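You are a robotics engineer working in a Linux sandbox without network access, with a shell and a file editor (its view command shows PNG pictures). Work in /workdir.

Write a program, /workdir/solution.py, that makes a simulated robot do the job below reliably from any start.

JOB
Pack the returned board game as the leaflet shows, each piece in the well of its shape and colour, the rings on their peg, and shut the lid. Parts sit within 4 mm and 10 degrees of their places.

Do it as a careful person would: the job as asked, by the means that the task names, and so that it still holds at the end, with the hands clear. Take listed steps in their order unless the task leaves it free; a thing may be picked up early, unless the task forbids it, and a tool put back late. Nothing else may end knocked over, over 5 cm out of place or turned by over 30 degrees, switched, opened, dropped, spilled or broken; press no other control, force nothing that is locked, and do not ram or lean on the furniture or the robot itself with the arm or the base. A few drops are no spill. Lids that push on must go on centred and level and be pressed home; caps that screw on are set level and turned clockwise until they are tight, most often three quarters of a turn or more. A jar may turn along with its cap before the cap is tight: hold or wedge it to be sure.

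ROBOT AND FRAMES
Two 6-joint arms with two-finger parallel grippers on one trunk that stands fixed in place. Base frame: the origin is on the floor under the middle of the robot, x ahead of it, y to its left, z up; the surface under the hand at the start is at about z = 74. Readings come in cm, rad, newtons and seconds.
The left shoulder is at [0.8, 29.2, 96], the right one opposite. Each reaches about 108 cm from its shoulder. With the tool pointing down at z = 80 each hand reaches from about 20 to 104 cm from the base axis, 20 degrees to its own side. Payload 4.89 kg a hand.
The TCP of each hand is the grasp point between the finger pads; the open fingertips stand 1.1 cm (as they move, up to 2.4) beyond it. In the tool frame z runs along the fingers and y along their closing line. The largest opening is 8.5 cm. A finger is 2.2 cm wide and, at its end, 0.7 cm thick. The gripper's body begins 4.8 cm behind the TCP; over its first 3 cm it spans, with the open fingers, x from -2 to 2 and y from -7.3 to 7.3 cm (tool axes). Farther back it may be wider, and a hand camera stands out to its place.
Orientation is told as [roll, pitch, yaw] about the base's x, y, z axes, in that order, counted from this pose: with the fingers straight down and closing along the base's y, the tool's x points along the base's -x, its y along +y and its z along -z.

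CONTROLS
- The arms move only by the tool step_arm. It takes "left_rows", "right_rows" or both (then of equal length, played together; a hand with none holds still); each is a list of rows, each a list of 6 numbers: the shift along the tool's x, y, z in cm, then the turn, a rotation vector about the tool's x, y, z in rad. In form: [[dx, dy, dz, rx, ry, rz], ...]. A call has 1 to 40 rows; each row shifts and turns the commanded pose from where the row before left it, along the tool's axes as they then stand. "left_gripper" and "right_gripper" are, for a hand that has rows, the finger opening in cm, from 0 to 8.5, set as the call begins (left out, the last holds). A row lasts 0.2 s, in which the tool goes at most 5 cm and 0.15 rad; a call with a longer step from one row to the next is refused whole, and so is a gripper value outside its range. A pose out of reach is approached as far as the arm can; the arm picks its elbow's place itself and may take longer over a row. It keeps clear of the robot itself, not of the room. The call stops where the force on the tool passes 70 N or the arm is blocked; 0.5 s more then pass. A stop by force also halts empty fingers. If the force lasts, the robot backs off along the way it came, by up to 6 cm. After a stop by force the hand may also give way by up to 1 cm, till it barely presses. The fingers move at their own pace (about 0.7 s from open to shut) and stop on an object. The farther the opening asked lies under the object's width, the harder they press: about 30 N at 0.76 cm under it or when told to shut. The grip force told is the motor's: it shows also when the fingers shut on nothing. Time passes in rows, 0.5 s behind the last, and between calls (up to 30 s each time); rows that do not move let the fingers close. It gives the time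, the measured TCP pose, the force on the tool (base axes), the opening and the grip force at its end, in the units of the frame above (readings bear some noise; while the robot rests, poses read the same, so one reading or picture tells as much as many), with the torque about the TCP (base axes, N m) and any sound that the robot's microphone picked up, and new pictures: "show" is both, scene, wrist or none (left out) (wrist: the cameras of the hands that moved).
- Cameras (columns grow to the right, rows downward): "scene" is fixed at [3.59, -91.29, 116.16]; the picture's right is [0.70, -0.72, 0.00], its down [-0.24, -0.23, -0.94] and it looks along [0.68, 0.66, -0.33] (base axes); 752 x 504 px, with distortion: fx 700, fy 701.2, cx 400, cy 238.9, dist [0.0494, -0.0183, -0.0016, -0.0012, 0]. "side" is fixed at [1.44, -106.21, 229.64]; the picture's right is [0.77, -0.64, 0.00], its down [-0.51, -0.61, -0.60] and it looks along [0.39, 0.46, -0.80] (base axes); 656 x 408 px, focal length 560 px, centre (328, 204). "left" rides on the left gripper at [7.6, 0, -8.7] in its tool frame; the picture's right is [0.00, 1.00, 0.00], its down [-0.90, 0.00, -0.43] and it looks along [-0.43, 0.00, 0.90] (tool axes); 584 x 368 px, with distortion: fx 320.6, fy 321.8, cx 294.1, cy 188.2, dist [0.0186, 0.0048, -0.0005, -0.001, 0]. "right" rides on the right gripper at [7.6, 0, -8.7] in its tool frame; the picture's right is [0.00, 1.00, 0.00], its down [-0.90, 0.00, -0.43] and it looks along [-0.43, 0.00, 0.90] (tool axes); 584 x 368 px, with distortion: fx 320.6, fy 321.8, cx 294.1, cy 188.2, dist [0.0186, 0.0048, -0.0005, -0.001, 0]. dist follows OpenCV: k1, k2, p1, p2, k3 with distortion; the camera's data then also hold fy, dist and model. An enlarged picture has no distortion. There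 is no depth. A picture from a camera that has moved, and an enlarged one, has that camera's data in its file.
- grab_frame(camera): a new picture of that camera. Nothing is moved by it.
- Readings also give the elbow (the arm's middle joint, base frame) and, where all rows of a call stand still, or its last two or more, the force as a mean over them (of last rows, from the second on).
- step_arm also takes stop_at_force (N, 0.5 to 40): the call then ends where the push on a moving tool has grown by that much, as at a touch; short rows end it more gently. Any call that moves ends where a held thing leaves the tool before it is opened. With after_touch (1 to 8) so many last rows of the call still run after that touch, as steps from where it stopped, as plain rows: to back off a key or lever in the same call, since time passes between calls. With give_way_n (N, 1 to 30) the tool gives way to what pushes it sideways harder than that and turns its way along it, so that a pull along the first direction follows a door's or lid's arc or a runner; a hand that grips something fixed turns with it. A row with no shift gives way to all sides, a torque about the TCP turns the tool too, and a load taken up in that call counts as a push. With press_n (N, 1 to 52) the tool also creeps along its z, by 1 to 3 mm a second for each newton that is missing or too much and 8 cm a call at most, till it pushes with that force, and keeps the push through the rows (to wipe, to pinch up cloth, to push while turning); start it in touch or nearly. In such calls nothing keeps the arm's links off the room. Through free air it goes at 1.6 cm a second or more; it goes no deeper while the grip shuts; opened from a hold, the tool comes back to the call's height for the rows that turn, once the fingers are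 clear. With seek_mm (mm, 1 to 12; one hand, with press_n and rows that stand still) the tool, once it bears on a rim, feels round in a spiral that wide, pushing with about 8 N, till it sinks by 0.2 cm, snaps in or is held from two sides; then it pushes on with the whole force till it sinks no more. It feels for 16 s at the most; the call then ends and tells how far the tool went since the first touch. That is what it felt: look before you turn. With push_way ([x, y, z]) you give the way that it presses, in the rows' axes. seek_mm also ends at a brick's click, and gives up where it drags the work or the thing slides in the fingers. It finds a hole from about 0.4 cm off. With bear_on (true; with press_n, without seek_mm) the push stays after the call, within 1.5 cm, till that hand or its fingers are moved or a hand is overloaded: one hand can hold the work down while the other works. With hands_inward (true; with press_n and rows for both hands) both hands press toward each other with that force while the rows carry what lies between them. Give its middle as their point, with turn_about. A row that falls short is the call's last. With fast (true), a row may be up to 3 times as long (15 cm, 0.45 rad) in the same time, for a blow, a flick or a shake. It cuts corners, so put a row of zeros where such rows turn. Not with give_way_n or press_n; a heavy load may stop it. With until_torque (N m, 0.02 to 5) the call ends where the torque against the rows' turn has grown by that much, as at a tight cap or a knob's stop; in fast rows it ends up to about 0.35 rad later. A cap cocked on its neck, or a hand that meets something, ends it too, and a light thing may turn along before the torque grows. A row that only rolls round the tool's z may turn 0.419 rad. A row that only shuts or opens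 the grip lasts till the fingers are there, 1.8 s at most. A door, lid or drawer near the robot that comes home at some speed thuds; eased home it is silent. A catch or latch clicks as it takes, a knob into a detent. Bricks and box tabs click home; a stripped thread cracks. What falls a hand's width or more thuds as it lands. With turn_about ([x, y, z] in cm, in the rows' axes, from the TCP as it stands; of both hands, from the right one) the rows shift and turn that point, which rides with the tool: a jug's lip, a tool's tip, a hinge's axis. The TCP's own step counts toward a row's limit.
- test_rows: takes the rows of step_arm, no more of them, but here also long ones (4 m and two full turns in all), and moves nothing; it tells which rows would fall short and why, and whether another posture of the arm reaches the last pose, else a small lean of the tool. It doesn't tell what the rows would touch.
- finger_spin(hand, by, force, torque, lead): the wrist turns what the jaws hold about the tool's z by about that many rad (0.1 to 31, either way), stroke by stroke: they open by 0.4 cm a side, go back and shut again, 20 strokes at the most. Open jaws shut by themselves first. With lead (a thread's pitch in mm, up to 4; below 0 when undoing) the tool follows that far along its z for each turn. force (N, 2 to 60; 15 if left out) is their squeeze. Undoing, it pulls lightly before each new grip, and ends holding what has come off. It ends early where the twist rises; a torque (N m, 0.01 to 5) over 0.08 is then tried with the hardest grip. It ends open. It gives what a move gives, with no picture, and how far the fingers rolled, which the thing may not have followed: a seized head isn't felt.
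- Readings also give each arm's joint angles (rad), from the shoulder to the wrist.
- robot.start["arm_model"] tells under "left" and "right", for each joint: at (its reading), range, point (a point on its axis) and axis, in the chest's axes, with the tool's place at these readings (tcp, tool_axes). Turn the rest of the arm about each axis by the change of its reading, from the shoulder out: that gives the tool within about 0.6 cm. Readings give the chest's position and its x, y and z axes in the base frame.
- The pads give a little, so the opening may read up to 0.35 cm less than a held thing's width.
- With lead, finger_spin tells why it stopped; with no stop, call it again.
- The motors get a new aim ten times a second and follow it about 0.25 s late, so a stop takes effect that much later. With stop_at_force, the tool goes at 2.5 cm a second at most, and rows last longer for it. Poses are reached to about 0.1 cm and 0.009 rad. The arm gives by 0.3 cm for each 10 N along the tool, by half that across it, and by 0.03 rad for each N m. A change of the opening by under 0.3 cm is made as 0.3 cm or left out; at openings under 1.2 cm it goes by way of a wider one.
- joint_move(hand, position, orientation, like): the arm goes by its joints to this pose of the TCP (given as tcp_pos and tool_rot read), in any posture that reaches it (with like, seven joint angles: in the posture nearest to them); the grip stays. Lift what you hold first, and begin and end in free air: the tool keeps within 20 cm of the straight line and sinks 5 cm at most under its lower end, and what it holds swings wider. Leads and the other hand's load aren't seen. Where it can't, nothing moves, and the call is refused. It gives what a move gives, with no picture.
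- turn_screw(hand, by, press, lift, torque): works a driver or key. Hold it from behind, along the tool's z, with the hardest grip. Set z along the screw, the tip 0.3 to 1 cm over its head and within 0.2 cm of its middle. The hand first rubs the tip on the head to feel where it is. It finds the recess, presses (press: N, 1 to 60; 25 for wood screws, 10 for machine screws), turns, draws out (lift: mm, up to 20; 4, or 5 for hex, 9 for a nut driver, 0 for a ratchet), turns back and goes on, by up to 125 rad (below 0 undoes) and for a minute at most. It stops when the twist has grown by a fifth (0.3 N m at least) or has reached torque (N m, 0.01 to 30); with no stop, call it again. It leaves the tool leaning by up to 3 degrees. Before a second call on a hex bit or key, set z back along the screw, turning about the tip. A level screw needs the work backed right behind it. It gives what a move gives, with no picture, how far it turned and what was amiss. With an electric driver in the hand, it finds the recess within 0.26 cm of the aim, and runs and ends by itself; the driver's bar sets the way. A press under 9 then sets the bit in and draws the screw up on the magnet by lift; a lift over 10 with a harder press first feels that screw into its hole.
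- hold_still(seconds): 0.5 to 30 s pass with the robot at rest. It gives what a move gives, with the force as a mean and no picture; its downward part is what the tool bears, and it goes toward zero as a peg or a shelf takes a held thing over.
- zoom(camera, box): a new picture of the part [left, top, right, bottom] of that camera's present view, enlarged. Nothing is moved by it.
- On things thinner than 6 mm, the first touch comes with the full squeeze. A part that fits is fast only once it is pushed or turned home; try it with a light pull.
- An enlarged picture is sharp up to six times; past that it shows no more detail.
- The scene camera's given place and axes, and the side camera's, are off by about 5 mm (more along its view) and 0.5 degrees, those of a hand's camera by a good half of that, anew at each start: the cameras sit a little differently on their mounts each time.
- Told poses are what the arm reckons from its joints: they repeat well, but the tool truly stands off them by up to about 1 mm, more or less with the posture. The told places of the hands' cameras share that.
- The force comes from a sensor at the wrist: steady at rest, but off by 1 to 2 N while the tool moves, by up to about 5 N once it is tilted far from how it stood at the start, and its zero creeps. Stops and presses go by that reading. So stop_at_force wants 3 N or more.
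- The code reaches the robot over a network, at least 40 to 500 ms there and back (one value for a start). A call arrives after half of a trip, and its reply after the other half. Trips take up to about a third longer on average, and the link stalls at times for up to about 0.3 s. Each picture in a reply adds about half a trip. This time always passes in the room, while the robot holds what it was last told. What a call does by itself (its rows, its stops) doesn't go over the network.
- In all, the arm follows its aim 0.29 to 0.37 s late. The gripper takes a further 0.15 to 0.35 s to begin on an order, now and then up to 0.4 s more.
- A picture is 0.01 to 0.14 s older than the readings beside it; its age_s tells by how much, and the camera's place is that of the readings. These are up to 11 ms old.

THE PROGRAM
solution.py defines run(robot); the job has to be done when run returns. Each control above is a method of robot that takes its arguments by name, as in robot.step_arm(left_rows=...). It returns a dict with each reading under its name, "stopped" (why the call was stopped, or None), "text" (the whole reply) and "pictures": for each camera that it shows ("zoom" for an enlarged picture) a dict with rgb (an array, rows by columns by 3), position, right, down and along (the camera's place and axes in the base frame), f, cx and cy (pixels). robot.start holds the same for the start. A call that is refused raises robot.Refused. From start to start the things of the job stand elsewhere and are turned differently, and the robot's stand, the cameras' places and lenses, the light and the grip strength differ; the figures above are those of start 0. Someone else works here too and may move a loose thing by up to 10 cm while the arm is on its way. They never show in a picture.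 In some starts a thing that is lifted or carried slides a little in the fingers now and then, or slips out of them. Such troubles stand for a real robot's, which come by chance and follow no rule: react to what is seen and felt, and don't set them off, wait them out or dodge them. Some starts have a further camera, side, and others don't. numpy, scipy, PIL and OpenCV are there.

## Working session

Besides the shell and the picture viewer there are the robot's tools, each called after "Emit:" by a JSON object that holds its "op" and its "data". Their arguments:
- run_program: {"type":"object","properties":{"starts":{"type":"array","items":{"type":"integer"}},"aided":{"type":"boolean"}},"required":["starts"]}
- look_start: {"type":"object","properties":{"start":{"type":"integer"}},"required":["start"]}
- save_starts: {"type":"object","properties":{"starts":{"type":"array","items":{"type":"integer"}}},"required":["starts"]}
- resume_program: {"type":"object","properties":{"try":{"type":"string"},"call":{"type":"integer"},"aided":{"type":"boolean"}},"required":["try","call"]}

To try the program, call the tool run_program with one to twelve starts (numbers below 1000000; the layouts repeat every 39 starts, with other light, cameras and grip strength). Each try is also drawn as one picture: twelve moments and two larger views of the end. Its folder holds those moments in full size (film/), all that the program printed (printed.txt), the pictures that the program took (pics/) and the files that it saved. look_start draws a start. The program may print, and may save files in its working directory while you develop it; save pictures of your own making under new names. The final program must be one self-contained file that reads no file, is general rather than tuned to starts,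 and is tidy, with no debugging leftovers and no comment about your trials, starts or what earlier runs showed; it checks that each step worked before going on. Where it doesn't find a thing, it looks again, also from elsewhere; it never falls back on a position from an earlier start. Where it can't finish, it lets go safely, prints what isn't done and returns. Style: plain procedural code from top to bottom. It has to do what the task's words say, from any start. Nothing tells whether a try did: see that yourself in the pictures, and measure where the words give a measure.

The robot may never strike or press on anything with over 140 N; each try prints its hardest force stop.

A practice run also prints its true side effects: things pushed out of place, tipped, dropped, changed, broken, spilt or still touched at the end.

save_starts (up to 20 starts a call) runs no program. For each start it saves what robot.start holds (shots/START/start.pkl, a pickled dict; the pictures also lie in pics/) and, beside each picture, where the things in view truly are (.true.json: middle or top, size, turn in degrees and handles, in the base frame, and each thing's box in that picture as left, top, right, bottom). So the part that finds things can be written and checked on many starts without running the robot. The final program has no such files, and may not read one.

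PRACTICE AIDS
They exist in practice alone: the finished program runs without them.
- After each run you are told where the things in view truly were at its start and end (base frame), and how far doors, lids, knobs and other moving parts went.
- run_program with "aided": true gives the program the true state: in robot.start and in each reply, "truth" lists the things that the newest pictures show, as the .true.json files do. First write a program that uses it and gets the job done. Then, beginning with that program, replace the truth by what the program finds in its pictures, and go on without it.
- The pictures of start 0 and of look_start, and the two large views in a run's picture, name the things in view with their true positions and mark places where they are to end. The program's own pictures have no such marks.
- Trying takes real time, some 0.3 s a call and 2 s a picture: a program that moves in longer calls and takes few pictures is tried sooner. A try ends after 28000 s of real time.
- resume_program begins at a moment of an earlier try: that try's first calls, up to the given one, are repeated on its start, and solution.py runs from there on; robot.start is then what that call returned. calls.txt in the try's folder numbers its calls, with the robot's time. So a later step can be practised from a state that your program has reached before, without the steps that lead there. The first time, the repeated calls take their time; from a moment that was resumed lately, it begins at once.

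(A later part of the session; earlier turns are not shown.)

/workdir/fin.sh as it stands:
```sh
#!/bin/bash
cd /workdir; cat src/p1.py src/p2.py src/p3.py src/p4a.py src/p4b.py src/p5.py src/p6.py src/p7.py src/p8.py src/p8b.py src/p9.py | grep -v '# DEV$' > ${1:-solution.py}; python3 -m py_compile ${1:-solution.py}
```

```bash
cd /workdir && cat src/p7.py src/p6.py
```

```text
# ---------------------------------------------------------------- handling the pieces

def holding(hand):
    return state["reading"][hand + "_gripper_force"] > 6 and opening_of(hand) > 0.6


def feel(hand, goal, step, force=5):
    """Go straight to the goal in short rows, till the tool touches something. Tells whether the way was free."""
    a, b = stances_of(hand, np.array([tool(hand), goal]))
    return play_rows(hand, tools_at(np.linspace(a, b, int(span(a, b) / step) + 2)[1:]), stop_at_force=force)


def release(hand, opening):
    """Open the fingers, and rise to the height for carrying."""
    piece, state["load"][hand] = state["load"][hand], None
    del piece["grasp"]
    set_fingers(hand, opening)
    glide(hand, shifted(tool(hand), UP * max(0, CARRY - foot(piece, piece["pose"]))), 2)


def lose(hand):
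    """The load has left the fingers: let it come to rest, and look where it went."""
    piece = state["load"][hand]
    print(f"The {piece['colour']} {piece['kind']} slipped out of the fingers.")
    print("   at", piece["pose"][:3, 3].round(1), apply(inv(state["case"]), piece["pose"][:3, 3]).round(1), state["reading"]["time_s"])  # DEV
    release(hand, opening_of(hand) + SNUG)
    state["reading"] = state["robot"].hold_still(seconds=4)
    examine_again(piece, [picture(hand)])


def take(piece, plan):
    """Have a close look at the piece, and take it up if the plan still suits. Tells whether it was gripped."""
    hand, grasp, width, opening = plan["hand"], plan["grasp"], plan["width"], plan["opening"]
    kind, planned = piece["kind"], piece["pose"]
    if not upright(planned) and piece["scale"] < EXAMINED:
        examine_again(piece)
        return False
    if not go(hand, shifted(planned, plan["lift"]) @ grasp, opening):
        print("   no way", state["reading"]["stopped"])  # DEV
        return False
    view = picture(hand)
    seen = any(piece is fresh for fresh in notice(view)) and standing(piece)
    if piece["score"]:
        T, support = fit_piece([view], piece, STANDING if standing(piece) else (0.2, 0.2, 0.02, 0.02, 0.02, 0.05))
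        print("   fit", round(support, 2), seen, round(apart(T, piece["pose"])[0], 2))  # DEV
        if support > (0.35 if apart(T, piece["pose"])[0] < 0.1 else 0.5):
            piece["pose"] = T
        elif not seen and (standing(piece) or state["tries"] % 2):
            examine_again(piece, [view])
    shift, turn = apart(planned, piece["pose"])
    print("   take", hand, planned[:2, 3].round(1), round(piece["score"], 2), round(shift, 2), round(turn, 2), round(np.degrees(np.arccos(min(1, -tool(hand)[2, 2])))), round(plan["cost"], 1))  # DEV
    goal, above = piece["pose"] @ grasp, shifted(piece["pose"], plan["lift"]) @ grasp
    if (not piece["score"] or piece["kind"] != kind or shift > 1 or turn > 0.25
            or clearance(hand, goal[None], opening, obstacles(hand))[0] < -0.1):
        return False
    glide(hand, above)
    if feel(hand, shifted(goal, 1.8 * unit(plan["lift"])), 0.5) and feel(hand, goal, 0.3):
        if apart(tool(hand), goal)[0] > 0.15:
            print("   off", (tool(hand) - goal)[:3, 3].round(2), links(hand, goal[None])[1].round(1))  # DEV
            feel(hand, goal, 0.1)
        set_fingers(hand, width - 0.6)
    if not holding(hand) or abs(opening_of(hand) - width) > 0.35:
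        print("   bad grip", str(state["reading"]["stopped"])[:30], state["reading"][hand + "_opening"], state["reading"][hand + "_gripper_force"], (tool(hand) - goal)[:3, 3].round(2))  # DEV
        set_fingers(hand, opening)
        glide(hand, above)
        if not standing(piece) or state["tries"] > 1:
            examine_again(piece)
        return False
    piece["grasp"], piece["place"], state["load"][hand] = inv(piece["pose"]) @ tool(hand), None, piece
    glide(hand, above, 2)
    return True


def inspect_load(hand):
    """See how the load sits in the fingers, and where the case is."""
    piece, view = state["load"][hand], picture(hand)
    marks, centred = piece_marks(piece["kind"], lid_bodies()), inv(piece["grasp"])
    centred[1, 3] = 0
    best, _, support = refine([view], tool(hand) @ centred, marks, (0.2, 0.06, 0.02, 0, 0.005, 0.01),
                              (0.25, 0.15, 0.1), tool(hand))
    unmoved, ways = support, (0, -1, 1) if support < 0.7 else (0,)
    for sag, x, pitch in grid((0.3, 0.7, 0, 1.1, -0.4), ways, ways) * [1, 0.4, 0.2]:
        start = shifted(tool(hand), -sag * UP) @ pose((x, 0, 0), (0, pitch, 0)) @ centred
        T, _, share = refine([view], start, marks, (0.2, 0.06, 0.15, 0, 0.06, 0.01), (0.25, 0.15, 0.1), tool(hand))
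        shift, turn = apart(inv(T) @ tool(hand), inv(centred))
        if share - 0.8 * turn > max(support, 0.55, unmoved + (0.08 if shift > 0.33 else 0.25)):
            best, support = T, share - 0.8 * turn
    d = inv(tool(hand)) @ best @ inv(centred)  # DEV
    print("   load", round(unmoved, 2), round(support, 2), d[:3, 3].round(2), turn_of(d).round(2))  # DEV
    if support > 0.4:
        piece["pose"], piece["grasp"] = best, inv(best) @ tool(hand)
    follow_case(view)


def insert(hand, seat, attempt):
    """Lower the load into its well or onto the peg. Tells whether it is felt to be home; else it is raised again."""
    piece = state["load"][hand]
    grasp, ring = piece["grasp"], piece["kind"] == "ring"
    entry = (PEG_TOP if ring else RIM) - seat[2, 3]
    aside = 0.12 * polygon(3, 1)[attempt % 3] * (attempt > 1)
    deep_enough = entry - 0.8 if ring else 0.58 if attempt else 0.4

    def lower(height, step):
        goal = shifted(state["case"] @ seat, (*aside, height)) @ piece["grasp"]
        return feel(hand, goal, step, 4) and holding(hand)

    def error():
        return (inv(state["case"] @ seat) @ piece["pose"])[:3, 3]

    if lower(entry + 1.1, 0.5):
        inspect_load(hand)
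        shift, turn = apart(grasp, piece["grasp"])
        if (shift < 0.6 and turn < 0.12 and not state["case lost"]
                and lower(entry + 0.6, 0.15) and lower(entry + 0.3, 0.15)):
            print("   entry", error().round(2))  # DEV
            lower(-0.5, 0.15)
            for _ in range(3):
                if ring and holding(hand) and 0.45 < error()[2] < deep_enough:
                    lower(-0.5, 0.15)
            print("   down", str(state["reading"]["stopped"])[:17], error().round(2))  # DEV
            if holding(hand) and error()[2] < deep_enough and norm(error()[:2]) < 0.7:
                return True
    if holding(hand):
        glide(hand, raised(piece, piece["pose"]) @ piece["grasp"], 2)
    return False


def check_seat(piece, views):
    """Make sure that the piece is in its place; if the views don't show it clearly, have a closer look."""
    T, support = fit_piece(views, piece, IN_WELL * ([1, 1, 0.2, 0.3, 0.3, 1] if len(views) == 1 else 1))
    print("   seated", round(support, 2), (inv(piece["pose"]) @ T)[:3, 3].round(2), piece["kind"])  # DEV
    support *= sits_in(piece["place"], T)
    if support < SHAPES[piece["kind"]]["sure"] and not examine_again(piece, views) and support > 0.4:
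        print("   kept")  # DEV
        state["pieces"].append({**piece, "pose": state["case"] @ piece["place"]["pose"]})


def deliver(plan, place):
    """Carry the load to the plan's goal, which is its place or a spot on the table, and set it down there."""
    hand = plan["hand"]
    piece = state["load"][hand]
    homeward = sits_in(place, plan["goal"])
    for attempt in range(9):
        if holding(hand):
            go(hand, raised(piece, plan["goal"]) @ piece["grasp"])
        if not holding(hand):
            return lose(hand)
        inspect_load(hand)
        held = [{**plan, "grasp": grasp, "lift": 0 * UP, "cost": cost}
                for grasp, cost in ((piece["grasp"], 0), (plan["grasp"], 9)) if apart(grasp, piece["grasp"])[0] < 0.4]
        again = transfer(piece, held, seats(place) if homeward else [plan["goal"]])
        homeward = homeward and again is not None and attempt < 5 and not state["case lost"]
        if not (again and (homeward or not over_case(again["goal"][:3, 3]))):
            again = relay(piece, held, place) or relay(piece, held, None)
            if not again:
                break
        plan = again
        above = raised(piece, plan["goal"]) @ piece["grasp"]
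        if apart(above, tool(hand))[0] > 4 or apart(above, tool(hand))[1] > 0.4 or not glide(hand, above):
            continue
        if not homeward:
            feel(hand, shifted(plan["goal"], UP) @ piece["grasp"], 0.5)
            feel(hand, shifted(plan["goal"], -1.5 * UP) @ piece["grasp"], 0.15, 4)
            if not holding(hand):
                return lose(hand)
            print("   relayed", piece["pose"][:3, 3].round(1), round(plan["goal"][2, 2], 1))  # DEV
            piece["pose"], piece["scale"] = plan["goal"], 1
            release(hand, plan["width"] + SNUG)
            return standing(piece) or examine_again(piece)
        seat = inv(state["case"]) @ plan["goal"]
        if insert(hand, seat, attempt):
            piece["place"], piece["pose"] = place, state["case"] @ seat
            release(hand, plan["width"] + SNUG)
            view = picture(hand)
            follow_case(view)
            return check_seat(piece, [view])
    print("STUCK")  # DEV
    feel(hand, shifted(tool(hand), (TABLE - foot(piece, piece["pose"])) * UP), 0.3, 4)
    release(hand, plan["width"] + SNUG)
    return examine_again(piece)


def best_plan(place):
    """A piece for this place, and the plan to put it there or else on a handier spot."""
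    options = [(piece, picks(piece)) for piece in loose(place)]
    plans = [(piece, transfer(piece, ways, seats(place))) for piece, ways in options]
    if not any(plan for _, plan in plans):
        plans = [(piece, relay(piece, ways, place)) for piece, ways in options]
    return min((pair for pair in plans if pair[1]), default=(None, None),
               key=lambda pair: pair[1]["cost"] - 10 * min(pair[0]["score"], 0.6))


# ---------------------------------------------------------------- keeping track of things

EXAMINED = 99  # A piece's scale is that of the picture that it is known from, in pixels a cm.


def picture(hand):
    play_rows(hand, [tool(hand)], show="wrist")
    return view_of(state["reading"]["pictures"][hand], hand)


def belongs(piece, place):
    return (piece["kind"], piece["colour"]) == (place["kind"], place["colour"])


def loose(place=None):
    """The known pieces that lie about, or those of them that belong in this place."""
    return [piece for piece in state["pieces"]
            if piece["place"] is None and "grasp" not in piece and (place is None or belongs(piece, place))]


def filled(place):
    return any(piece["place"] is place for piece in state["pieces"])


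def places_for(piece):
    return [place for place in PLACES if not filled(place) and belongs(piece, place)]


def forget(piece):
    """The piece is no longer where it was: the table round there has to be looked over again."""
    state["pieces"] = [kept for kept in state["pieces"] if kept is not piece]
    piece["score"] = 0
    state["last seen"][piece["colour"]] = middle_of(piece)
    state["unseen"] |= norm((state["cells"] - middle_of(piece))[:, :2], axis=1) < 14


def aligned(kind, T, like):
    """Of the poses that look the same as T, the one nearest to like."""
    ways = SHAPES[kind]["ways"]
    turn = inv(T) @ like
    yaw = np.arctan2(turn[1, 0] - turn[0, 1], turn[0, 0] + turn[1, 1])
    return T @ pose(turn=(yaw - (wrap(yaw, 2 * np.pi / ways) if ways < 24 else 0)) * UP)


def plain(view, points):
    """At which of these points the view would show a piece whole and large enough."""
    eye = camera(view)[:3, 3]
    seen = (norm(points - eye, axis=1) < 54) & (unit(eye - points)[:, 2] > 0.45)
    seen[seen] = in_sight(view, points[seen], border=22) if seen.any() else False
    seen[seen] = ~hidden(eye, points[seen], view["screens"], 0.4)
    for bodies, slack in ((lid_bodies() + state["scenery"], 1.3), (case_bodies(WALLS), 0.5)):
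        for chosen, more in ((seen & over_case(points), 0), (seen & ~over_case(points), slack)):
            seen[chosen] = ~hidden(eye, points[chosen], bodies, more)
    return seen


def coloured_share(view, piece):
    """How much of the spot where the piece should show has its colour."""
    corners = apply(piece["pose"], SHAPES[piece["kind"]]["coloured"][-1])
    points = (corners + corners.mean(0)) / 2
    return sample(np.float32(colours(view)[piece["colour"]]), project(view, points)[None]).mean()


def notice(view):
    """Bring what is known of the loose pieces up to date."""
    wanted = {place["colour"] for place in PLACES if not filled(place)}
    fresh = []
    for new in sorted((piece for colour in wanted for piece in sightings(view, colour, colour in state["last seen"])),
                      key=lambda piece: -piece["score"]):
        near = [old for old in state["pieces"] if norm(middle_of(old) - middle_of(new)) < 2.4]
        if any(old is piece for old in near for piece in fresh) or any("grasp" in old for old in near):
            continue
        if not near:
            state["pieces"].append(new)
        elif new["score"] * new["scale"] > 0.6 * near[0]["score"] * near[0]["scale"]:
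            near[0].update(new, pose=aligned(new["kind"], new["pose"], near[0]["pose"]))
        fresh.append(near[0] if near else new)
    for piece in loose():
        if (not any(piece is seen for seen in fresh) and standing(piece) and plain(view, middle_of(piece)[None])[0]
                and not hidden(camera(view)[:3, 3], middle_of(piece)[None], things(piece), 0.5)[0]
                and coloured_share(view, piece) < 0.25 and fit_piece([view], piece, STANDING)[1] < 0.5):
            forget(piece)
    state["unseen"] &= ~plain(view, state["cells"])
    return fresh


def move_case(T):
    for piece in state["pieces"]:
        if piece["place"]:
            piece["pose"] = T @ inv(state["case"]) @ piece["pose"]
    state["case"] = T


def follow_case(view):
    """Fit the case to the view. If the view shows that it is no longer about there, it counts as lost."""
    if len(case_marks(view, state["case"])) < 45:
        return
    T, _, support = refine([view], state["case"], case_marks, (0.3, 0.3, 0, 0, 0, 0.01), (0.5, 0.3, 0.2, 0.12))
    first = support  # DEV
    for x, y, yaw in grid((0, -1.2, 1.2), (0, -1.2, 1.2), (0, -0.07, 0.07)) if support < 0.6 else ():
        moved, _, share = refine([view], state["case"] @ pose((x, y, 0), yaw * UP), case_marks,
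                                 (0.8, 0.8, 0, 0, 0, 0.05), (0.8, 0.5, 0.3, 0.2, 0.12))
        if share > max(0.55, support + 0.1):
            T, support = moved, share
    print("   case", len(case_marks(view, T)), round(support, 2), (T - state["case"])[:2, 3].round(2), round(first, 2))  # DEV
    state["case lost"] = support < 0.42
    if not state["case lost"]:
        move_case(T)


def imagined(hand, T):
    """The view that this hand's camera would have from this tool pose, with open fingers."""
    lens = state["robot"].start["pictures"][hand]
    return {"hand": hand, "lens": lens, "told": T @ EYE, "size": np.array(lens["rgb"].shape[1::-1]),
            "screens": [placed(body, T) for body in gripper(WIDEST)[0]]}


def vantages(aim, points, distances=(28, 38, 48)):
    """Hands and tool poses from which the aim is in plain view; first those that also show most of the points."""
    leans = np.linspace(-0.8, 0.8, 5)
    turned = tools_at(grid([0], [0], [0], leans, leans, np.arange(8) * np.pi / 4))
    tools = np.concatenate([turned] * len(distances))
    tools[:, :3, 3] = aim - np.concatenate([turned[:, :3, :3] @ (EYE[:3, 3] + far * EYE[:3, 2]) for far in distances])
    points = np.vstack([aim, points])
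    near = [body_of(piece) for piece in state["pieces"] if norm(middle_of(piece) - aim) < 7]
    found = []
    for hand in free_hands():
        ways = span(stances_of(hand, tool(hand)[None]), stances_of(hand, tools))
        clear = (clearance(hand, tools, WIDEST, obstacles(hand)) > 1.2) & (tools[:, 2, 3] > CARRY + 3)
        for T, way in zip(tools[clear], ways[clear]):
            eye, seen = apply(T, EYE[:3, 3]), plain(imagined(hand, T), points)
            if seen[0]:
                seen &= ~hidden(eye, points, near)
                found.append((seen.mean() * unit(eye - aim)[2] / (way + 150), hand, T))
    return [(hand, T) for _, hand, T in sorted(found, key=lambda entry: -entry[0])]


def view_from(choices):
    """A picture from one of these vantages, or None."""
    for hand, T in choices[:15:5]:
        if go(hand, T, WIDEST):
            return picture(hand)
    return None


def close_views(aim, points, count, hands=HANDS, before=()):
    """So many pictures of the aim from near by, each from another side and with the hand turned another way."""
    choices = [(hand, T) for hand, T in vantages(aim, points, (24, 31)) if hand in hands]
    views = list(before)
    for _ in range(count):
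        for view in views:
            ray = unit(camera(view)[:3, 3] - aim)
            choices = [(hand, T) for hand, T in choices if unit(apply(T, EYE[:3, 3]) - aim) @ ray < 0.93
                       and apart(T @ EYE, camera(view))[1] > 0.7]
        views += filter(None, [view_from(choices)])
    return views[len(before):]


def seek_case():
    """Find the case again from farther off."""
    aim = apply(state["case"], UP)
    views = list(filter(None, [view_from(vantages(aim, apply(state["case"], prism(INNER, 1)), (45,)))]))
    views += close_views(aim, apply(state["case"], prism(INNER, 1)), 2, before=views)
    old = state["case"]
    find_case(views)
    new, _, support = refine(views, state["case"], case_marks, ON_TABLE, (0.5, 0.3, 0.2, 0.12))
    state["case"], state["case lost"] = old, False
    print("   sought", round(support, 2), (new - old)[:2, 3].round(2))  # DEV
    if support > 0.45:
        move_case(new)


def seats(place):
    """The poses in which a piece sits in this place."""
    ways = SHAPES[place["kind"]]["ways"]
    return [state["case"] @ place["pose"] @ pose(turn=2 * np.pi * n / ways * UP) for n in range(ways)]


def sits_in(place, T):
    """Whether a piece in this pose is home in the place."""
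    error = inv(state["case"] @ place["pose"]) @ aligned(place["kind"], T, state["case"])
    length = np.ptp(SHAPES[place["kind"]]["outline"][:, 0])
    return (norm(error[:2, 3]) < 0.38 and abs(error[2, 3]) < 0.28 and norm(turn_of(error)) < 0.18
            and norm(error[2, :2]) < 0.55 / length)


def examine(kind, colour, aim, views=()):
    """Look round the aim from several sides for a piece that may lie any way, on the table or in the case.

    Tells whether it was found; then it is added to the known pieces.
    """
    piece = {"kind": kind, "colour": colour, "score": 0, "place": None}
    views, aim = list(views), np.r_[aim[:2], TABLE + 2]
    for count, radius in ((3, 7), (2, 1.5)):
        views += close_views(aim, aim + prism(polygon(12, radius), -0.3, 0.7), count, before=views)
        if not views:
            return False
        for view in views[-count:]:
            follow_case(view)
        T, score = locate(views, kind, colour, aim, [state["case"] @ place["pose"] for place in places_for(piece)])
        piece.update(pose=T, score=score)
        print("   examine", kind, colour, len(views), round(float(score), 2), apply(inv(state["case"]), middle_of(piece)).round(1), round(np.degrees(np.arccos(min(1, T[2, 2])))))  # DEV
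        if score < 0.35:
            break
        aim = middle_of(piece)
    if score < 0.45:
        return False
    for place in places_for(piece):
        if sits_in(place, T):
            piece.update(place=place, pose=state["case"] @ place["pose"])
    piece["scale"] = 10 if standing(piece) else EXAMINED
    state["pieces"].append(piece)
    return True


def examine_again(piece, views=()):
    forget(piece)
    return examine(piece["kind"], piece["colour"], middle_of(piece), views)


def search(place):
    """Look over the parts of the table that haven't been seen, till a piece for this place shows."""
    cells = state["cells"]
    solids = state["scenery"] + case_bodies([solid(prism(OUTER, 0, WALL))])
    open_table = np.min([outside(body, cells) for body in solids], 0) > 1
    open_table &= ~hidden(cells.mean(0) + 999 * UP, cells, lid_bodies(), -2)
    start = state["last seen"].get(place["colour"], apply(state["case"], (0, 18, 0)))
    tried = np.zeros(len(cells), bool)
    for _ in range(16):
        points = cells[state["unseen"] & open_table & ~tried]
        if loose(place) or not len(points):
            break
        points = points[np.argsort(norm(points - start, axis=1))][:150]
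        view = view_from(vantages(points[0], points))
        print("   search", place["kind"], points[0], len(points), view and view["hand"])  # DEV
        tried |= norm(cells - points[0], axis=1) < (4.5 if view else 7)
        if view:
            notice(view)
    return bool(loose(place))


def overview(shift):
    """Pictures of the whole table from high above, by both hands' cameras."""
    for hand in HANDS:
        glide(hand, shifted(tool(hand), UP * (112 - tool(hand)[2, 3])))
    glide("right", shifted(home("right"), 6 * UP))
    views = []
    for hand in HANDS:
        s = side(hand)
        for stance in ([62, 4 * s, 112, 0, 0.1, 0], [84, 46 * s, 112, 0.1 * s, 0, -0.9 * s],
                       [66, 40 * s, 112, 0, -0.12, 0], [60, 38 * s, 112, 0, 0.1, 0]):
            glide(hand, shifted(tools_at(stance)[0], (-shift, -shift * s, 0)))
            views.append(picture(hand))
        state["tint"][hand] = table_tint(views[-4:])
        glide(hand, home(hand))
    return views


def survey():
    """Find the case, its lid, the other things and the pieces. Tells whether the case was found."""
    for shift in (0, 6, 3):
        views = overview(shift)
        if find_case(views) > 0.35:
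            break
    else:
        return False
    for hand in HANDS:
        calibrate(hand, [view for view in views if view["hand"] == hand])
    state["lid"] = state["open"] = measure_lid(views, np.radians(np.arange(90, 131, 8)))[0]
    state["scenery"], state["top"] = find_scenery(views), find_top(views)
    cells = grid(np.arange(40, 135, 2), np.arange(-90, 90, 2), [TABLE + 1])
    state["cells"] = cells[outside(state["top"], cells) < -1]
    state["unseen"] = np.ones(len(state["cells"]), bool)
    for hand in HANDS:
        own = [view for view in views if view["hand"] == hand]
        own += close_views(apply(state["case"], (0, -2, 1)), apply(state["case"], prism(INNER, 2)), 3, [hand])
        calibrate(hand, own)
        print("calibrated", hand, len(own), state["mount"][hand][:3, 3].round(2))  # DEV
    for view in views:
        notice(view)
    state["first case"] = state["case"]
    return True
```

```bash
cd /workdir && cat src/p3.py off.py dev.py
```

```text
# ---------------------------------------------------------------- the arms

TOOL_DOWN = np.diag([-1.0, 1.0, -1.0])
EYE = pose((7.6, 0, -8.7), (0, -0.444, 0)) @ pose(turn=(0, 0, np.pi / 2))
WIDEST = 8.5
CARRY = TABLE + 6.3
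LINK_RADII = np.repeat([6.8, 5.0, 5.6, 6.7, 6.3, 6.0, 5.0, 4.7], [7, 9, 1, 1, 1, 1, 1, 8])
BALL = unit(np.delete(grid(*[(-1, 0, 1)] * 3), 13, 0)) * 1.1


def other(hand):
    return HANDS[hand == "left"]


def side(hand):
    return 1 if hand == "left" else -1


def tip(opening):
    """How far the fingertips stand beyond the TCP."""
    return np.sqrt(5.749 ** 2 - (opening / 2 - 0.55) ** 2) - 3.3


@functools.lru_cache(None)
def gripper(opening):
    """The gripper as convex bodies in the tool's frame, and as balls (middle, radius) that cover it."""
    y, z, knuckle = opening / 2, tip(opening), 6.1 + 0.145 * opening
    finger = [(y, z), (y + 0.7, z), (y + 1.3, z - 0.6), (y + 1.3, z - 3.9), (y, z - 3.9)]
    link = [(y, z - 3.9), (y + 1.6, z - 3.9), (y + 3.2, z - 5), (knuckle, -5), (knuckle, -8.5), (3.7, -10), (y, -10)]
    hulls = [np.array([(x, way * a, b) for x in (-half, half) for a, b in profile])
             for profile, half in ((finger, 1.1), (link, 1.9)) for way in (-1, 1)]
    skins = [np.vstack([hull, edges_of(hull, step)[:, :3]]) for hull, step in zip(hulls, (0.6, 0.6, 1.5, 1.5))]
    balls = [np.c_[skin, np.full(len(skin), radius)] for skin, radius in zip(skins, (0, 0, 0.2, 0.2))]
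    balls += [grid([0], [-2, 0, 2], [-7], [2.5]), grid([0], [0], [-9.5, -12.5, -15.5], [4.3]),
              grid([-4], [0], [-9.5, -11.5], [2.4]), grid([5.5, 8.2], [0], [-9.7, -11], [2.4])]
    return [solid(hull) for hull in hulls], np.vstack(balls)


def links(hand, tools):
    """For each tool pose, the middles of balls along the arm, the play left to its reach, and its bearing."""
    base = np.array([6, 42 * side(hand), 96])
    z = tools[:, :3, 2]
    wrist = tools[:, :3, 3] - 24.2 * z
    dx, dy, _ = (wrist - base).T
    bearing = np.arctan2(dy, dx) + side(hand) * np.arcsin(13.4 / np.hypot(dx, dy).clip(14))
    out = np.stack([np.cos(bearing), np.sin(bearing), 0 * bearing], 1)
    inward = side(hand) * np.cross(out, UP)
    axis = unit(np.cross(inward, z)) * side(hand)
    second = wrist - 10 * axis
    first = second - 13.4 * inward
    reach = norm(first - base, axis=1)
    rise = np.arcsin((first - base)[:, 2] / reach) + np.arccos(((reach ** 2 + 269.6) / (85 * reach)).clip(-1, 1))
    elbow = base + 42.5 * (np.cos(rise)[:, None] * out + np.sin(rise)[:, None] * UP)
    spans = ((base + 13.8 * inward, elbow + 13.8 * inward, 7), (elbow, first, 11), (first - 2 * inward, second, 4),
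             (second - 2 * axis, wrist, 4), (wrist - 2 * z, wrist + 5 * z, 3))
    roll = np.arccos((-tools[:, :3, 0] * axis).sum(1).clip(-1, 1))
    play = np.min([81 - reach, reach - 28, 20 * (2.9 - roll), 30 * (0.86 - abs((z * inward).sum(1))),
                   30 * (-z[:, 2] - 0.3)], 0)
    return np.concatenate([np.linspace(a, b, n, axis=1) for a, b, n in spans], 1), play, bearing


def arm_bodies(hand, T, opening):
    middles = links(hand, T[None])[0][0]
    balls = np.split(middles[:, None] + LINK_RADII[:, None, None] * BALL, [7, 18, 22, 26])
    housing = gripper(opening)[1]
    housing = housing[housing[:, 3] > 1]
    balls.append(apply(T, housing[:, None, :3] + housing[:, None, 3:] * BALL))
    return [solid(ball.reshape(-1, 3)) for ball in balls] + [placed(body, T) for body in gripper(opening)[0]]


def clearance(hand, tools, opening, bodies, load=()):
    """For each tool pose, the least gap (2 at most) to the table, to the bodies and to the end of the arm's reach."""
    if len(tools) > 1000:
        return np.concatenate([clearance(hand, half, opening, bodies, load) for half in np.array_split(tools, 2)])
    middles, play, _ = links(hand, tools)
    gaps = play.clip(max=2)
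    live = np.flatnonzero(play > -2)
    balls = np.vstack([gripper(opening)[1]] + [np.r_[point, 0] for point in load])
    points = balls[:, :3] @ tools[live, :3, :3].transpose(0, 2, 1) + tools[live, None, :3, 3]
    points = np.concatenate([points, middles[live]], 1)
    radii = np.r_[balls[:, 3], LINK_RADII]
    gaps[live] = gaps[live].clip(max=(points[..., 2] - radii - TABLE).min(1))
    owner, radii, points = np.repeat(live, len(radii)), np.tile(radii, len(live)), points.reshape(-1, 3).T
    for body in sorted(bodies, key=lambda body: -body["corners"][:, 2].max()):
        low, high = body["corners"].min(0) - 2, body["corners"].max(0) + 2
        keep = points[2] - radii < high[2]
        if not keep.all():
            owner, radii, points = owner[keep], radii[keep], points[:, keep]
        near = np.flatnonzero(abs(points[1] - (low + high)[1] / 2) < (high - low)[1] / 2 + radii)
        near = near[abs(points[0, near] - (low + high)[0] / 2) < (high - low)[0] / 2 + radii[near]]
        np.minimum.at(gaps, owner[near], outside(body, points[:, near].T) - radii[near])
    return gaps


def tools_at(stances):
    """Tool poses from stances. A stance is the place, the lean about x and y, and the yaw."""
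    stances = np.atleast_2d(stances)
    turns = Rotation.from_rotvec(stances[:, 3:] * [1, 1, 0]) * Rotation.from_rotvec(stances[:, 3:] * UP)
    tools = np.tile(np.eye(4), (len(stances), 1, 1))
    tools[:, :3, :3], tools[:, :3, 3] = turns.as_matrix() @ TOOL_DOWN, stances[:, :3]
    return tools


def stances_of(hand, tools):
    """The stances of tool poses, with the yaw counted the way round that the wrist can go."""
    z = tools[:, :3, 2]
    leans = unit(np.cross(z, UP)) * np.arccos(-z[:, 2:].clip(-1, 1))
    flat = Rotation.from_rotvec(-leans).as_matrix() @ tools[:, :3, :3] @ TOOL_DOWN
    bearing = links(hand, tools)[2]
    return np.c_[tools[:, :3, 3], leans[:, :2], bearing + wrap(np.arctan2(flat[:, 1, 0], flat[:, 0, 0]) - bearing)]


def span(a, b):
    """The length of the way between stances, with turns counted at the gripper's radius."""
    return norm((b - a) * [1, 1, 1, 25, 25, 10], axis=-1)


@functools.lru_cache(None)
def home(hand):
    return tools_at([40, 52 * side(hand), 106, 0, 0, 0.4 * side(hand)])[0]


def tool(hand):
    reading = state["reading"]
    T = pose(reading[hand + "_tcp_pos"])
    T[:3, :3] = Rotation.from_euler("xyz", reading[hand + "_tool_rot"]).as_matrix() @ TOOL_DOWN
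    return T


def opening_of(hand):
    return round(float(np.clip(state["reading"][hand + "_opening"], 0, WIDEST)), 1)


def station(hand):
    """Where this hand stays while the other works: at home, unless it holds the lid."""
    return state["lid holders"].get(hand, home(hand))


def obstacles(hand, without=None):
    """All that this arm must keep off."""
    return things(without) + case_bodies(TRAY) + lid_bodies() + arm_bodies(other(hand), station(other(hand)), WIDEST)


def play_rows(hand, tools, opening=None, **options):
    """Take the tool through these poses, a row each. Tells whether it went all the way."""
    if opening is not None:
        options[hand + "_gripper"] = float(np.clip(opening, 0, WIDEST))
    for first in range(0, len(tools), 40):
        poses = [tool(hand), *tools[first:first + 40]]
        steps = [inv(a) @ b for a, b in zip(poses, poses[1:])]
        options[hand + "_rows"] = [np.r_[step[:3, 3], turn_of(step)].round(5).tolist() for step in steps]
        state["reading"] = state["robot"].step_arm(**options)
        if state["load"][hand]:
            state["load"][hand]["pose"] = tool(hand) @ inv(state["load"][hand]["grasp"])
        if state["reading"]["stopped"] or "leant on" in state["reading"]["text"]:
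            return False
    return True


def glide(hand, goal, pace=3.5, **options):
    """A straight move that starts and ends softly; pace is the longest row."""
    a, b = stances_of(hand, np.array([tool(hand), goal]))
    rows = int(1.6 * max(norm(b[:3] - a[:3]) / pace, norm(b[3:] - a[3:]) / 0.12)) + 2
    shares = np.r_[(1 - np.cos(np.arange(1, rows + 1) * np.pi / rows)) / 2, 1]
    return play_rows(hand, tools_at(a + shares[:, None] * (b - a)), **options)


def set_fingers(hand, opening):
    play_rows(hand, [tool(hand)] * 5, opening)


def risk(stances):
    """How much worse than a low carry over the bare table it is to lose a load here."""
    places = stances[..., :3]
    return (1 + 0.1 * (places[..., 2] - CARRY - 3).clip(0) + 2 * over_case(places)
            + 3 * (outside(state["top"], places) + 3).clip(0, 5))


def route(hand, start, goal, opening, bodies, load=()):
    """Tool poses that lead clear of the bodies to the goal, by a safe way for a load; None if none are found."""
    ends = np.array([start, goal])
    gaps = clearance(hand, ends, opening, bodies, load) - 0.15
    if gaps[1] < -0.6:
        return None

    def free(stances):
        eased = np.minimum(gaps[0] + 0.05 * (1 - 3 * min(gaps[0], 0)) * span(a, stances),
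                           gaps[1] + 0.05 * span(b, stances))
        return clearance(hand, tools_at(stances), opening, bodies, load) > eased.clip(max=0.8)

    nodes = a, b = stances_of(hand, ends)
    dice = np.random.default_rng(0)
    for count in (0, 45, 70):
        if count:
            more = a + dice.choice([0, 0.25, 0.5, 0.75, 1], (400, 1)) * (b - a)
            more += dice.random((400, 1)) * dice.normal(size=more.shape) * [20, 20, 0, 0.3, 0.3, 0.4]
            more[:, 2] += 30 * (dice.random(400) * 1.5 - 0.5).clip(0) ** 1.5
            more = np.vstack([[end + [0, 0, rise, 0, 0, 0] for end in (a, b) for rise in (4, 12, 20, 26)], more])
            more = more[(more[:, 0] > 36) & (more[:, 2] < 118) & (more[:, 1] * side(hand) > -45)]
            nodes = np.vstack([nodes, more[free(more)][:count]])
        i, j = np.triu_indices(len(nodes), 1)
        for share in (0.5, 0.25, 0.75):
            keep = free(nodes[i] + share * (nodes[j] - nodes[i])) if len(i) else []
            i, j = i[keep], j[keep]
        costs = np.full((len(nodes),) * 2, np.inf)
        costs[i, j] = costs[j, i] = 3 + span(nodes[i], nodes[j]) * (
            risk(np.linspace(nodes[i], nodes[j], 7)).mean(0) if len(load) else 1)
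        passed = set()
        for _ in range(150):
            before = dijkstra(costs, indices=1, return_predecessors=True)[1]
            if before[0] < 0:
                break
            chain = [0]
            while chain[-1] != 1:
                chain.append(before[chain[-1]])
            for i, j in set(zip(chain, chain[1:])) - passed:
                if not free(np.linspace(nodes[i], nodes[j], int(span(nodes[i], nodes[j]) / 1.2) + 2)).all():
                    costs[i, j] = costs[j, i] = np.inf
                    break
                passed.add((i, j))
            else:
                return list(tools_at(nodes[chain[1:]]))
    return None


def go(hand, goal, opening=None):
    """Go to the goal round all obstacles, with the other arm out of the way. Tells whether it got there."""
    mate = other(hand)
    if apart(tool(mate), station(mate))[0] > 2 and not travel(
            mate, home(mate), things() + case_bodies(TRAY) + lid_bodies() + arm_bodies(hand, tool(hand), WIDEST)):
        return False
    return travel(hand, goal, obstacles(hand, state["load"][hand]), opening)


def travel(hand, goal, bodies, opening=None):
    width, load = max(opening_of(hand), round(opening or 0, 1)), state["load"][hand]
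    corners = apply(inv(tool(hand)), body_of(load)["corners"]) if load else ()
    way = route(hand, tool(hand), goal, width, bodies, corners)
    return way is not None and all(glide(hand, T, opening=opening) for T in way) and apart(tool(hand), goal)[0] < 1


import sys,glob,time
from logs import *
from mont import mont
from truth import truth
for f in sorted(glob.glob('/workdir/src/p*.py')): exec(compile(open(f).read(),f,'exec'))
np.set_printoptions(precision=2,suppress=True,linewidth=200)
KIND={'die':'die','pack':'card pack','boat':'boat','timer':'sand timer','ring':'ring','tile':'island'}
def true_pieces(s):
    out=[]
    for t in truth(s%39):
        w=t['name'].split(); T=pose([*t['centre'][:2],74],[0,0,np.radians(t['yaw'])])
        if w[-1]=='case': case=T; continue
        k=KIND[w[-1]]; out.append(dict(kind=k,colour={'ring':'orange','island':'green','sand timer':'black'}.get(k,w[0]),pose=T))
    return case,out
def survey_views(d):
    state.update(mount={h:np.eye(4) for h in HANDS},scenery=[],pieces=[]); state['lid holders']={}; V=[]
    for c,p,r in pics(d):
        state['reading']=r; V.append(view_of(p,c))
    state['tint']={h:table_tint([v for v in V if v['hand']==h]) for h in HANDS}
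    return V
S12=[1, 2, 6, 7, 9, 11, 17, 23, 30, 33, 34, 38]
def draw_body(im,v,b,col=(255,0,255),k=1):
    h=cv2.convexHull(np.float32(project(v,b['corners']))); cv2.polylines(im,[np.int32(((h+.5)*k-.5)*16)],True,col,1,cv2.LINE_AA,4)
def draw_pts(im,v,Q,col=(0,0,255),k=1):
    for q in project(v,Q): cv2.circle(im,tuple(np.int32(((q+.5)*k-.5)*16)),14,col,-1,cv2.LINE_AA,4)
def bgr(v,k=1): return cv2.resize(np.ascontiguousarray(v['lens']['rgb'][...,::-1]),None,fx=k,fy=k,interpolation=cv2.INTER_CUBIC)
class _R: pass
def restore(d,call,cache={}):
    if d not in cache: cache[d]=load(d),pickle.load(open(f'/workdir/runs/{d}/states.pkl','rb'))
    (start,log),S=cache[d]; state.clear(); state.update(pickle.loads(S[call])); r=log[call][2]; state['reading']=r; state.setdefault('lid holders',{}); state.setdefault('tries',0); state.setdefault('dice',np.random.default_rng(0))
    state['robot']=_R(); state['robot'].start=start
    for p in state['pieces']:
        if p['place']: p['place']=[q for q in PLACES if np.allclose(q['pose'],p['place']['pose'])][0]
    h=list(r['pictures'])[0]; return view_of(r['pictures'][h],h)
def drawn(v,k=2,case=True):
    im=bgr(v,k)
    if case and 'case' in state:
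        m=case_marks(v,state['case'])
        if len(m): draw_pts(im,v,apply(state['case'],m[:,:3]),(0,255,255),k)
    for p in state['pieces']:
        m=piece_marks(p['kind'],[])(v,p['pose'])
        if len(m): draw_pts(im,v,apply(p['pose'],m[:,:3]),(255,0,255),k)
    return im


# ---- development recorder
import pickle as _pickle, traceback as _tb, time as _time, builtins as _b
_run = run
BUDGET = 1000
_out = open("dev.txt", "w")
def print(*a):
    text = " ".join(str(x) for x in a)
    _out.write(text + "\n"); _out.flush()
    if text[:1].isupper(): _b.print(text)
class _Recorder:
    def __init__(s, robot): s._r = robot; s.start = robot.start; s.Refused = robot.Refused; s.t0 = _time.time(); s.log = []; s.states = {}
    def __getattr__(s, name):
        f = getattr(s._r, name)
        def call(**k):
            if len(s.log) > BUDGET or _time.time() - s.t0 > BUDGET * 2.6: raise RuntimeError("budget")
            r = f(**k); q = dict(r)
            if "heard" in r["text"]: _out.write(f"  <call {len(s.log)}: {[x for x in r['text'].splitlines() if 'heard' in x]}>\n")
            if r.get("stopped") and "as much as was asked" not in r["stopped"]: _out.write(f"  <call {len(s.log)}: {r['stopped'][:90]}>\n")
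            if q.get("pictures"):
                q["pictures"] = {c: {a: (cv2.imencode(".png", b)[1] if a == "rgb" else b) for a, b in p.items()} for c, p in q["pictures"].items()}
                _out.write(f"  [picture at call {len(s.log)}, t {r.get('time_s')}]\n")
                s.states[len(s.log)] = _pickle.dumps({a: b for a, b in state.items() if a not in ("robot", "reading", "fits")})
            s.log.append((name, k, q)); return r
        return call
def run(robot):
    r = _Recorder(robot); t = _time.time()
    try: _run(r)
    except Exception: print("CRASH", "budget" if "budget" in _tb.format_exc()[-30:] else _tb.format_exc()[-700:])
    print("Took", round(_time.time() - t), "s real,", len(r.log), "calls")
    _pickle.dump((robot.start, r.log), open("log.pkl", "wb")); _pickle.dump(r.states, open("states.pkl", "wb"))

DROP = DROPS
_deliver, _dropped = deliver, set()
def deliver(plan, place):
    rng = np.random.default_rng(int(state["case"][0, 3] * 1000) + len(state["robot"].log))
    hand = plan["hand"]; piece = state["load"][hand]
    if id(place) not in _dropped and sits_in(place, plan["goal"]) and holding(hand):
        _dropped.add(id(place))
        if rng.random() < DROP:
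            for _ in range(8):
                goal = shifted(raised(piece, plan["goal"]) @ piece["grasp"], (*rng.normal(size=2) * 2.5, 0))
                if over_case(goal[:3, 3]) and clearance(hand, goal[None], 4.0, obstacles(hand, piece))[0] > 0.5:
                    go(hand, goal); print("   TESTDROP"); set_fingers(hand, plan["width"] + 1.0); break
    return _deliver(plan, place)
```

```bash
cd /workdir && ./fin.sh && cp -r src src_v5 && ls runs | tail -30 && cat show.sh && for s in 37 40 42 44 49; do echo "== $s"; tail -n 400 runs/023_start$s/dev.txt | grep -v "^   case\|picture at" | tail -22; done
```

```text
017_start35
017_start38
018_start23
019_start11
019_start21
019_start22
019_start25
019_start26
019_start27
019_start28
019_start29
019_start31
019_start32
019_start34
019_start35
020_start11
021_start25
022_start25
023_start36
023_start37
023_start40
023_start41
023_start42
023_start43
023_start44
023_start45
023_start46
023_start47
023_start49
023_start57
show () 
{ 
    awk "/^$2/{f=1} f" runs/$1/dev.txt | grep -v "^   case \|sand \[\|^   search" | sed 's/np.float64//g; s/array//g; s/  \[picture at call \([0-9]*\).*/@\1/' | tr '\n' '~' | sed 's/\(@[0-9]*~\)*\(@[0-9]*\)~/\2 /g' | tr '~' '\n' | cut -c1-150 | head -$3
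}
== 37
   no plan [(array([77., -4.]), np.float64(0.77))]
   nudge right False True [-0. -1.  0.] [ 0. -1.  0.] None
   examine beacon blue 3 0.75 [-2.7  6.2  1.6] 94
   examine beacon blue 5 0.73 [-2.8  6.3  1.6] 92
   no plan [(array([77., -4.]), np.float64(0.73))]
   aside ['island', 'boat', 'beacon', 'island', 'beacon'] [0, 0, 0, 0, 0]
   nudge left False True [-1.2  2.2  0. ] [-0.7  1.3  0.2] stopped in row 12 (left hand): the force
   examine beacon blue 3 0.77 [-2.7  7.   1.6] 95
   examine beacon blue 5 0.75 [-2.7  7.   1.6] 92
   no plan [(array([77., -4.]), np.float64(0.75))]
yellow beacon 3029.3
   no plan [(array([ 72., -11.]), np.float64(0.75))]
   examine beacon yellow 3 0.7 [4.  6.1 1.7] 89
   examine beacon yellow 5 0.69 [4.  6.1 1.7] 91
   no plan [(array([ 72., -11.]), np.float64(0.69))]
   nudge left False True [-0.5 -0.9  0. ] [-0.6 -0.8  0.1] None
   examine beacon yellow 3 0.69 [3.7 5.6 1.6] 95
   examine beacon yellow 5 0.7 [3.6 5.6 1.6] 95
   no plan [(array([ 72., -11.]), np.float64(0.7))]
   aside ['beacon', 'boat', 'sand timer', 'island', 'beacon'] [0, 0, 0, 0, 0]
CRASH budget
Took 3122 s real, 983 calls
== 40
   no plan [(array([57., -1.]), np.float64(0.68))]
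   nudge left False True [-0. -3.  0.] [ 0.  -2.7  0.1] stopped in row 15 (left hand): the force
   examine beacon red 3 0.72 [-14.8   5.    1.5] 88
   examine beacon red 5 0.65 [-14.8   4.9   1.6] 89
   no plan [(array([56., -2.]), np.float64(0.65))]
   aside ['island', 'boat'] [1, 0]
   nudge right False True [0. 3. 0.] [ 0.   3.2 -0. ] None
   examine beacon red 3 0.66 [-14.7   7.6   1.5] 93
   examine beacon red 5 0.63 [-14.8   7.6   1.5] 93
   no plan [(array([57.,  0.]), np.float64(0.63))]
   examine beacon red 3 0.65 [-14.8   7.6   1.6] 89
   examine beacon red 5 0.66 [-14.8   7.5   1.6] 89
   no plan [(array([57.,  0.]), np.float64(0.66))]
   nudge right False True [ 2.2 -1.2  0. ] [ 2.2 -1.3 -0.1] None
   examine beacon red 3 0.64 [-14.7   7.6   1.5] 90
   examine beacon red 5 0.65 [-14.8   7.6   1.6] 88
   no plan [(array([57.,  0.]), np.float64(0.65))]
   aside ['island'] [0]
   nudge right False True [0.5 0.9 0. ] [0.6 0.9 0. ] None
   examine beacon red 3 0.63 [-14.7   8.    1.5] 91
CRASH budget
Took 3120 s real, 950 calls
== 42
   examine boat blue 3 0.85 [-3.8 -1.9  1.8] 146
   examine boat blue 5 0.73 [-3.8 -1.9  1.8] 144
   no plan [(array([ 77., -10.]), np.float64(0.73))]
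   seated 1.01 [-0.06  0.1  -0.06] island
   seated 0.99 [-0.06  0.04  0.02] beacon
   seated 1.03 [-0.05  0.05 -0.05] island
   seated 0.87 [0.   0.1  0.06] ring
   seated 1.01 [-0.04  0.07 -0.12] card pack
   seated 1.09 [-0.02  0.01 -0.08] die
   seated 0.98 [-0.02  0.1   0.04] beacon
   seated 0.93 [-0.02  0.07  0.  ] beacon
   seated 1.02 [-0.06 -0.04 -0.06] boat
   seated 1.06 [ 0.02 -0.1  -0.06] die
   seated 1.03 [-0.09  0.   -0.11] card pack
   seated 0.96 [ 0.03 -0.09 -0.09] boat
   seated 0.92 [-0.08  0.04 -0.1 ] boat
   seated 0.65 [0.05 0.08 0.02] sand timer
   seated 1.0 [-0.07  0.09 -0.05] island
   seated 0.96 [-0.02 -0.04  0.01] beacon
Not done: the blue boat is not in its place.
Not done: the lid is not shut.
Took 2786 s real, 891 calls
== 44
   seated 0.83 [ 0.06  0.   -0.05] sand timer
   seated 0.94 [-0.03  0.05 -0.03] boat
   seated 0.95 [-0.06 -0.01 -0.  ] card pack
   seated 0.84 [-0.02  0.02 -0.03] boat
   seated 0.89 [ 0.07 -0.04 -0.07] boat
   seated 1.01 [-0.02  0.04 -0.09] island
   seated 1.02 [-0.04 -0.01 -0.07] island
   seated 0.95 [-0.11 -0.    0.01] beacon
   seated 0.91 [-0.04  0.06  0.03] card pack
green beacon 3119.5
   no plan [(array([83., -8.]), np.float64(0.65))]
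   examine beacon green 3 0.75 [3.9 8.9 1.7] 90
   examine beacon green 5 0.74 [3.9 8.9 1.7] 91
   no plan [(array([83., -8.]), np.float64(0.74))]
   nudge right True False [-1.5 -2.6  0. ] [-1.4 -2.6 -0.9] None
   examine beacon green 3 0.76 [3.7 9.1 1.7] 88
   examine beacon green 5 0.75 [3.7 9.1 1.7] 87
   no plan [(array([81., -7.]), np.float64(0.75))]
   aside ['island', 'sand timer', 'beacon'] [0, 0, 0]
   nudge left False True [-0. -1.  0.] [-0.1 -1.   0.1] None
CRASH budget
Took 3121 s real, 1011 calls
== 49
   seated 0.96 [ 0.06 -0.18 -0.08] boat
   seated 0.85 [ 0.05 -0.   -0.07] ring
white die 3169.8
   fit 1.04 False 0.07
   take right [68.6 -3.9] 0.65 0.07 0.0 0 2.3
   load 0.91 0.91 [ 0. -0. -0.] [0. 0. 0.]
   load 1.0 1.0 [ 0.02 -0.   -0.  ] [ 0.  0. -0.]
   entry [-0.04 -0.07  1.06]
   down stopped in row 11 [-0.04 -0.01 -0.13]
   seated 1.0 [ 0.02  0.02 -0.  ] die
orange ring 3228.5
   fit 0.21 False 0.22
   take right [76.3 -8. ] 0.99 0.0 0.0 1 6.6
   bad grip stopped in row 6 (right hand): 4.05 0.2 [ 0.01 -0.02  0.54]
   examine ring orange 3 1.03 [10.3  0.9  1. ] 3
   examine ring orange 5 0.99 [10.2  1.   1. ] 0
   no plan [(array([77., -7.]), np.float64(0.99))]
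   examine ring orange 3 1.02 [10.3  0.9  1.1] 2
   examine ring orange 5 0.97 [10.2  1.   1. ] 2
   no plan [(array([77., -7.]), np.float64(0.97))]
CRASH budget
Took 3122 s real, 915 calls
```

```bash
cd /workdir && cat see.py && for s in 37 40 42 44 49; do echo "== $s"; grep -n "picture at\|examine" runs/023_start$s/dev.txt | tail -9; done
```

```text
exec(open('off.py').read())
d=sys.argv[1]; ims=[]
for c in sys.argv[2:]:
    v=restore(d,int(c)); im=drawn(v) ; cv2.putText(im,c,(5,25),0,1,(0,0,255),2); ims.append(im)
mont(ims,'v/a.png',2 if len(ims)<5 else 3,(700 if len(ims)<5 else 520) if len(ims)>1 else None)
== 37
787:  [picture at call 964, t 3065.4]
790:   examine beacon yellow 5 0.69 [4.  6.1 1.7] 91
793:  [picture at call 971, t 3100.6]
794:  [picture at call 973, t 3105.2]
795:  [picture at call 975, t 3109.9]
799:   examine beacon yellow 3 0.69 [3.7 5.6 1.6] 95
800:  [picture at call 978, t 3124.0]
801:  [picture at call 982, t 3142.5]
804:   examine beacon yellow 5 0.7 [3.6 5.6 1.6] 95
== 40
708:  [picture at call 934, t 3119.7]
711:   examine beacon red 3 0.64 [-14.7   7.6   1.5] 90
712:  [picture at call 936, t 3132.0]
713:  [picture at call 938, t 3137.0]
716:   examine beacon red 5 0.65 [-14.8   7.6   1.6] 88
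720:  [picture at call 945, t 3181.9]
721:  [picture at call 947, t 3186.8]
722:  [picture at call 949, t 3193.5]
725:   examine beacon red 3 0.63 [-14.7   8.    1.5] 91
== 42
756:  [picture at call 872, t 2677.9]
757:  [picture at call 874, t 2684.2]
761:   examine boat blue 3 0.85 [-3.8 -1.9  1.8] 146
762:  [picture at call 876, t 2692.9]
763:  [picture at call 879, t 2708.2]
766:   examine boat blue 5 0.73 [-3.8 -1.9  1.8] 144
768:  [picture at call 881, t 2716.6]
769:  [picture at call 884, t 2727.8]
770:  [picture at call 887, t 2741.3]
== 44
827:  [picture at call 988, t 3153.2]
830:   examine beacon green 5 0.74 [3.9 8.9 1.7] 91
833:  [picture at call 996, t 3193.9]
834:  [picture at call 998, t 3199.0]
835:  [picture at call 1000, t 3205.9]
838:   examine beacon green 3 0.76 [3.7 9.1 1.7] 88
839:  [picture at call 1002, t 3213.7]
840:  [picture at call 1004, t 3220.8]
843:   examine beacon green 5 0.75 [3.7 9.1 1.7] 87
== 49
742:  [picture at call 903, t 3290.7]
745:   examine ring orange 5 0.99 [10.2  1.   1. ] 0
747:  [picture at call 905, t 3301.0]
748:  [picture at call 907, t 3307.4]
749:  [picture at call 909, t 3313.2]
753:   examine ring orange 3 1.02 [10.3  0.9  1.1] 2
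754:  [picture at call 911, t 3322.0]
755:  [picture at call 913, t 3328.2]
758:   examine ring orange 5 0.97 [10.2  1.   1. ] 2
```

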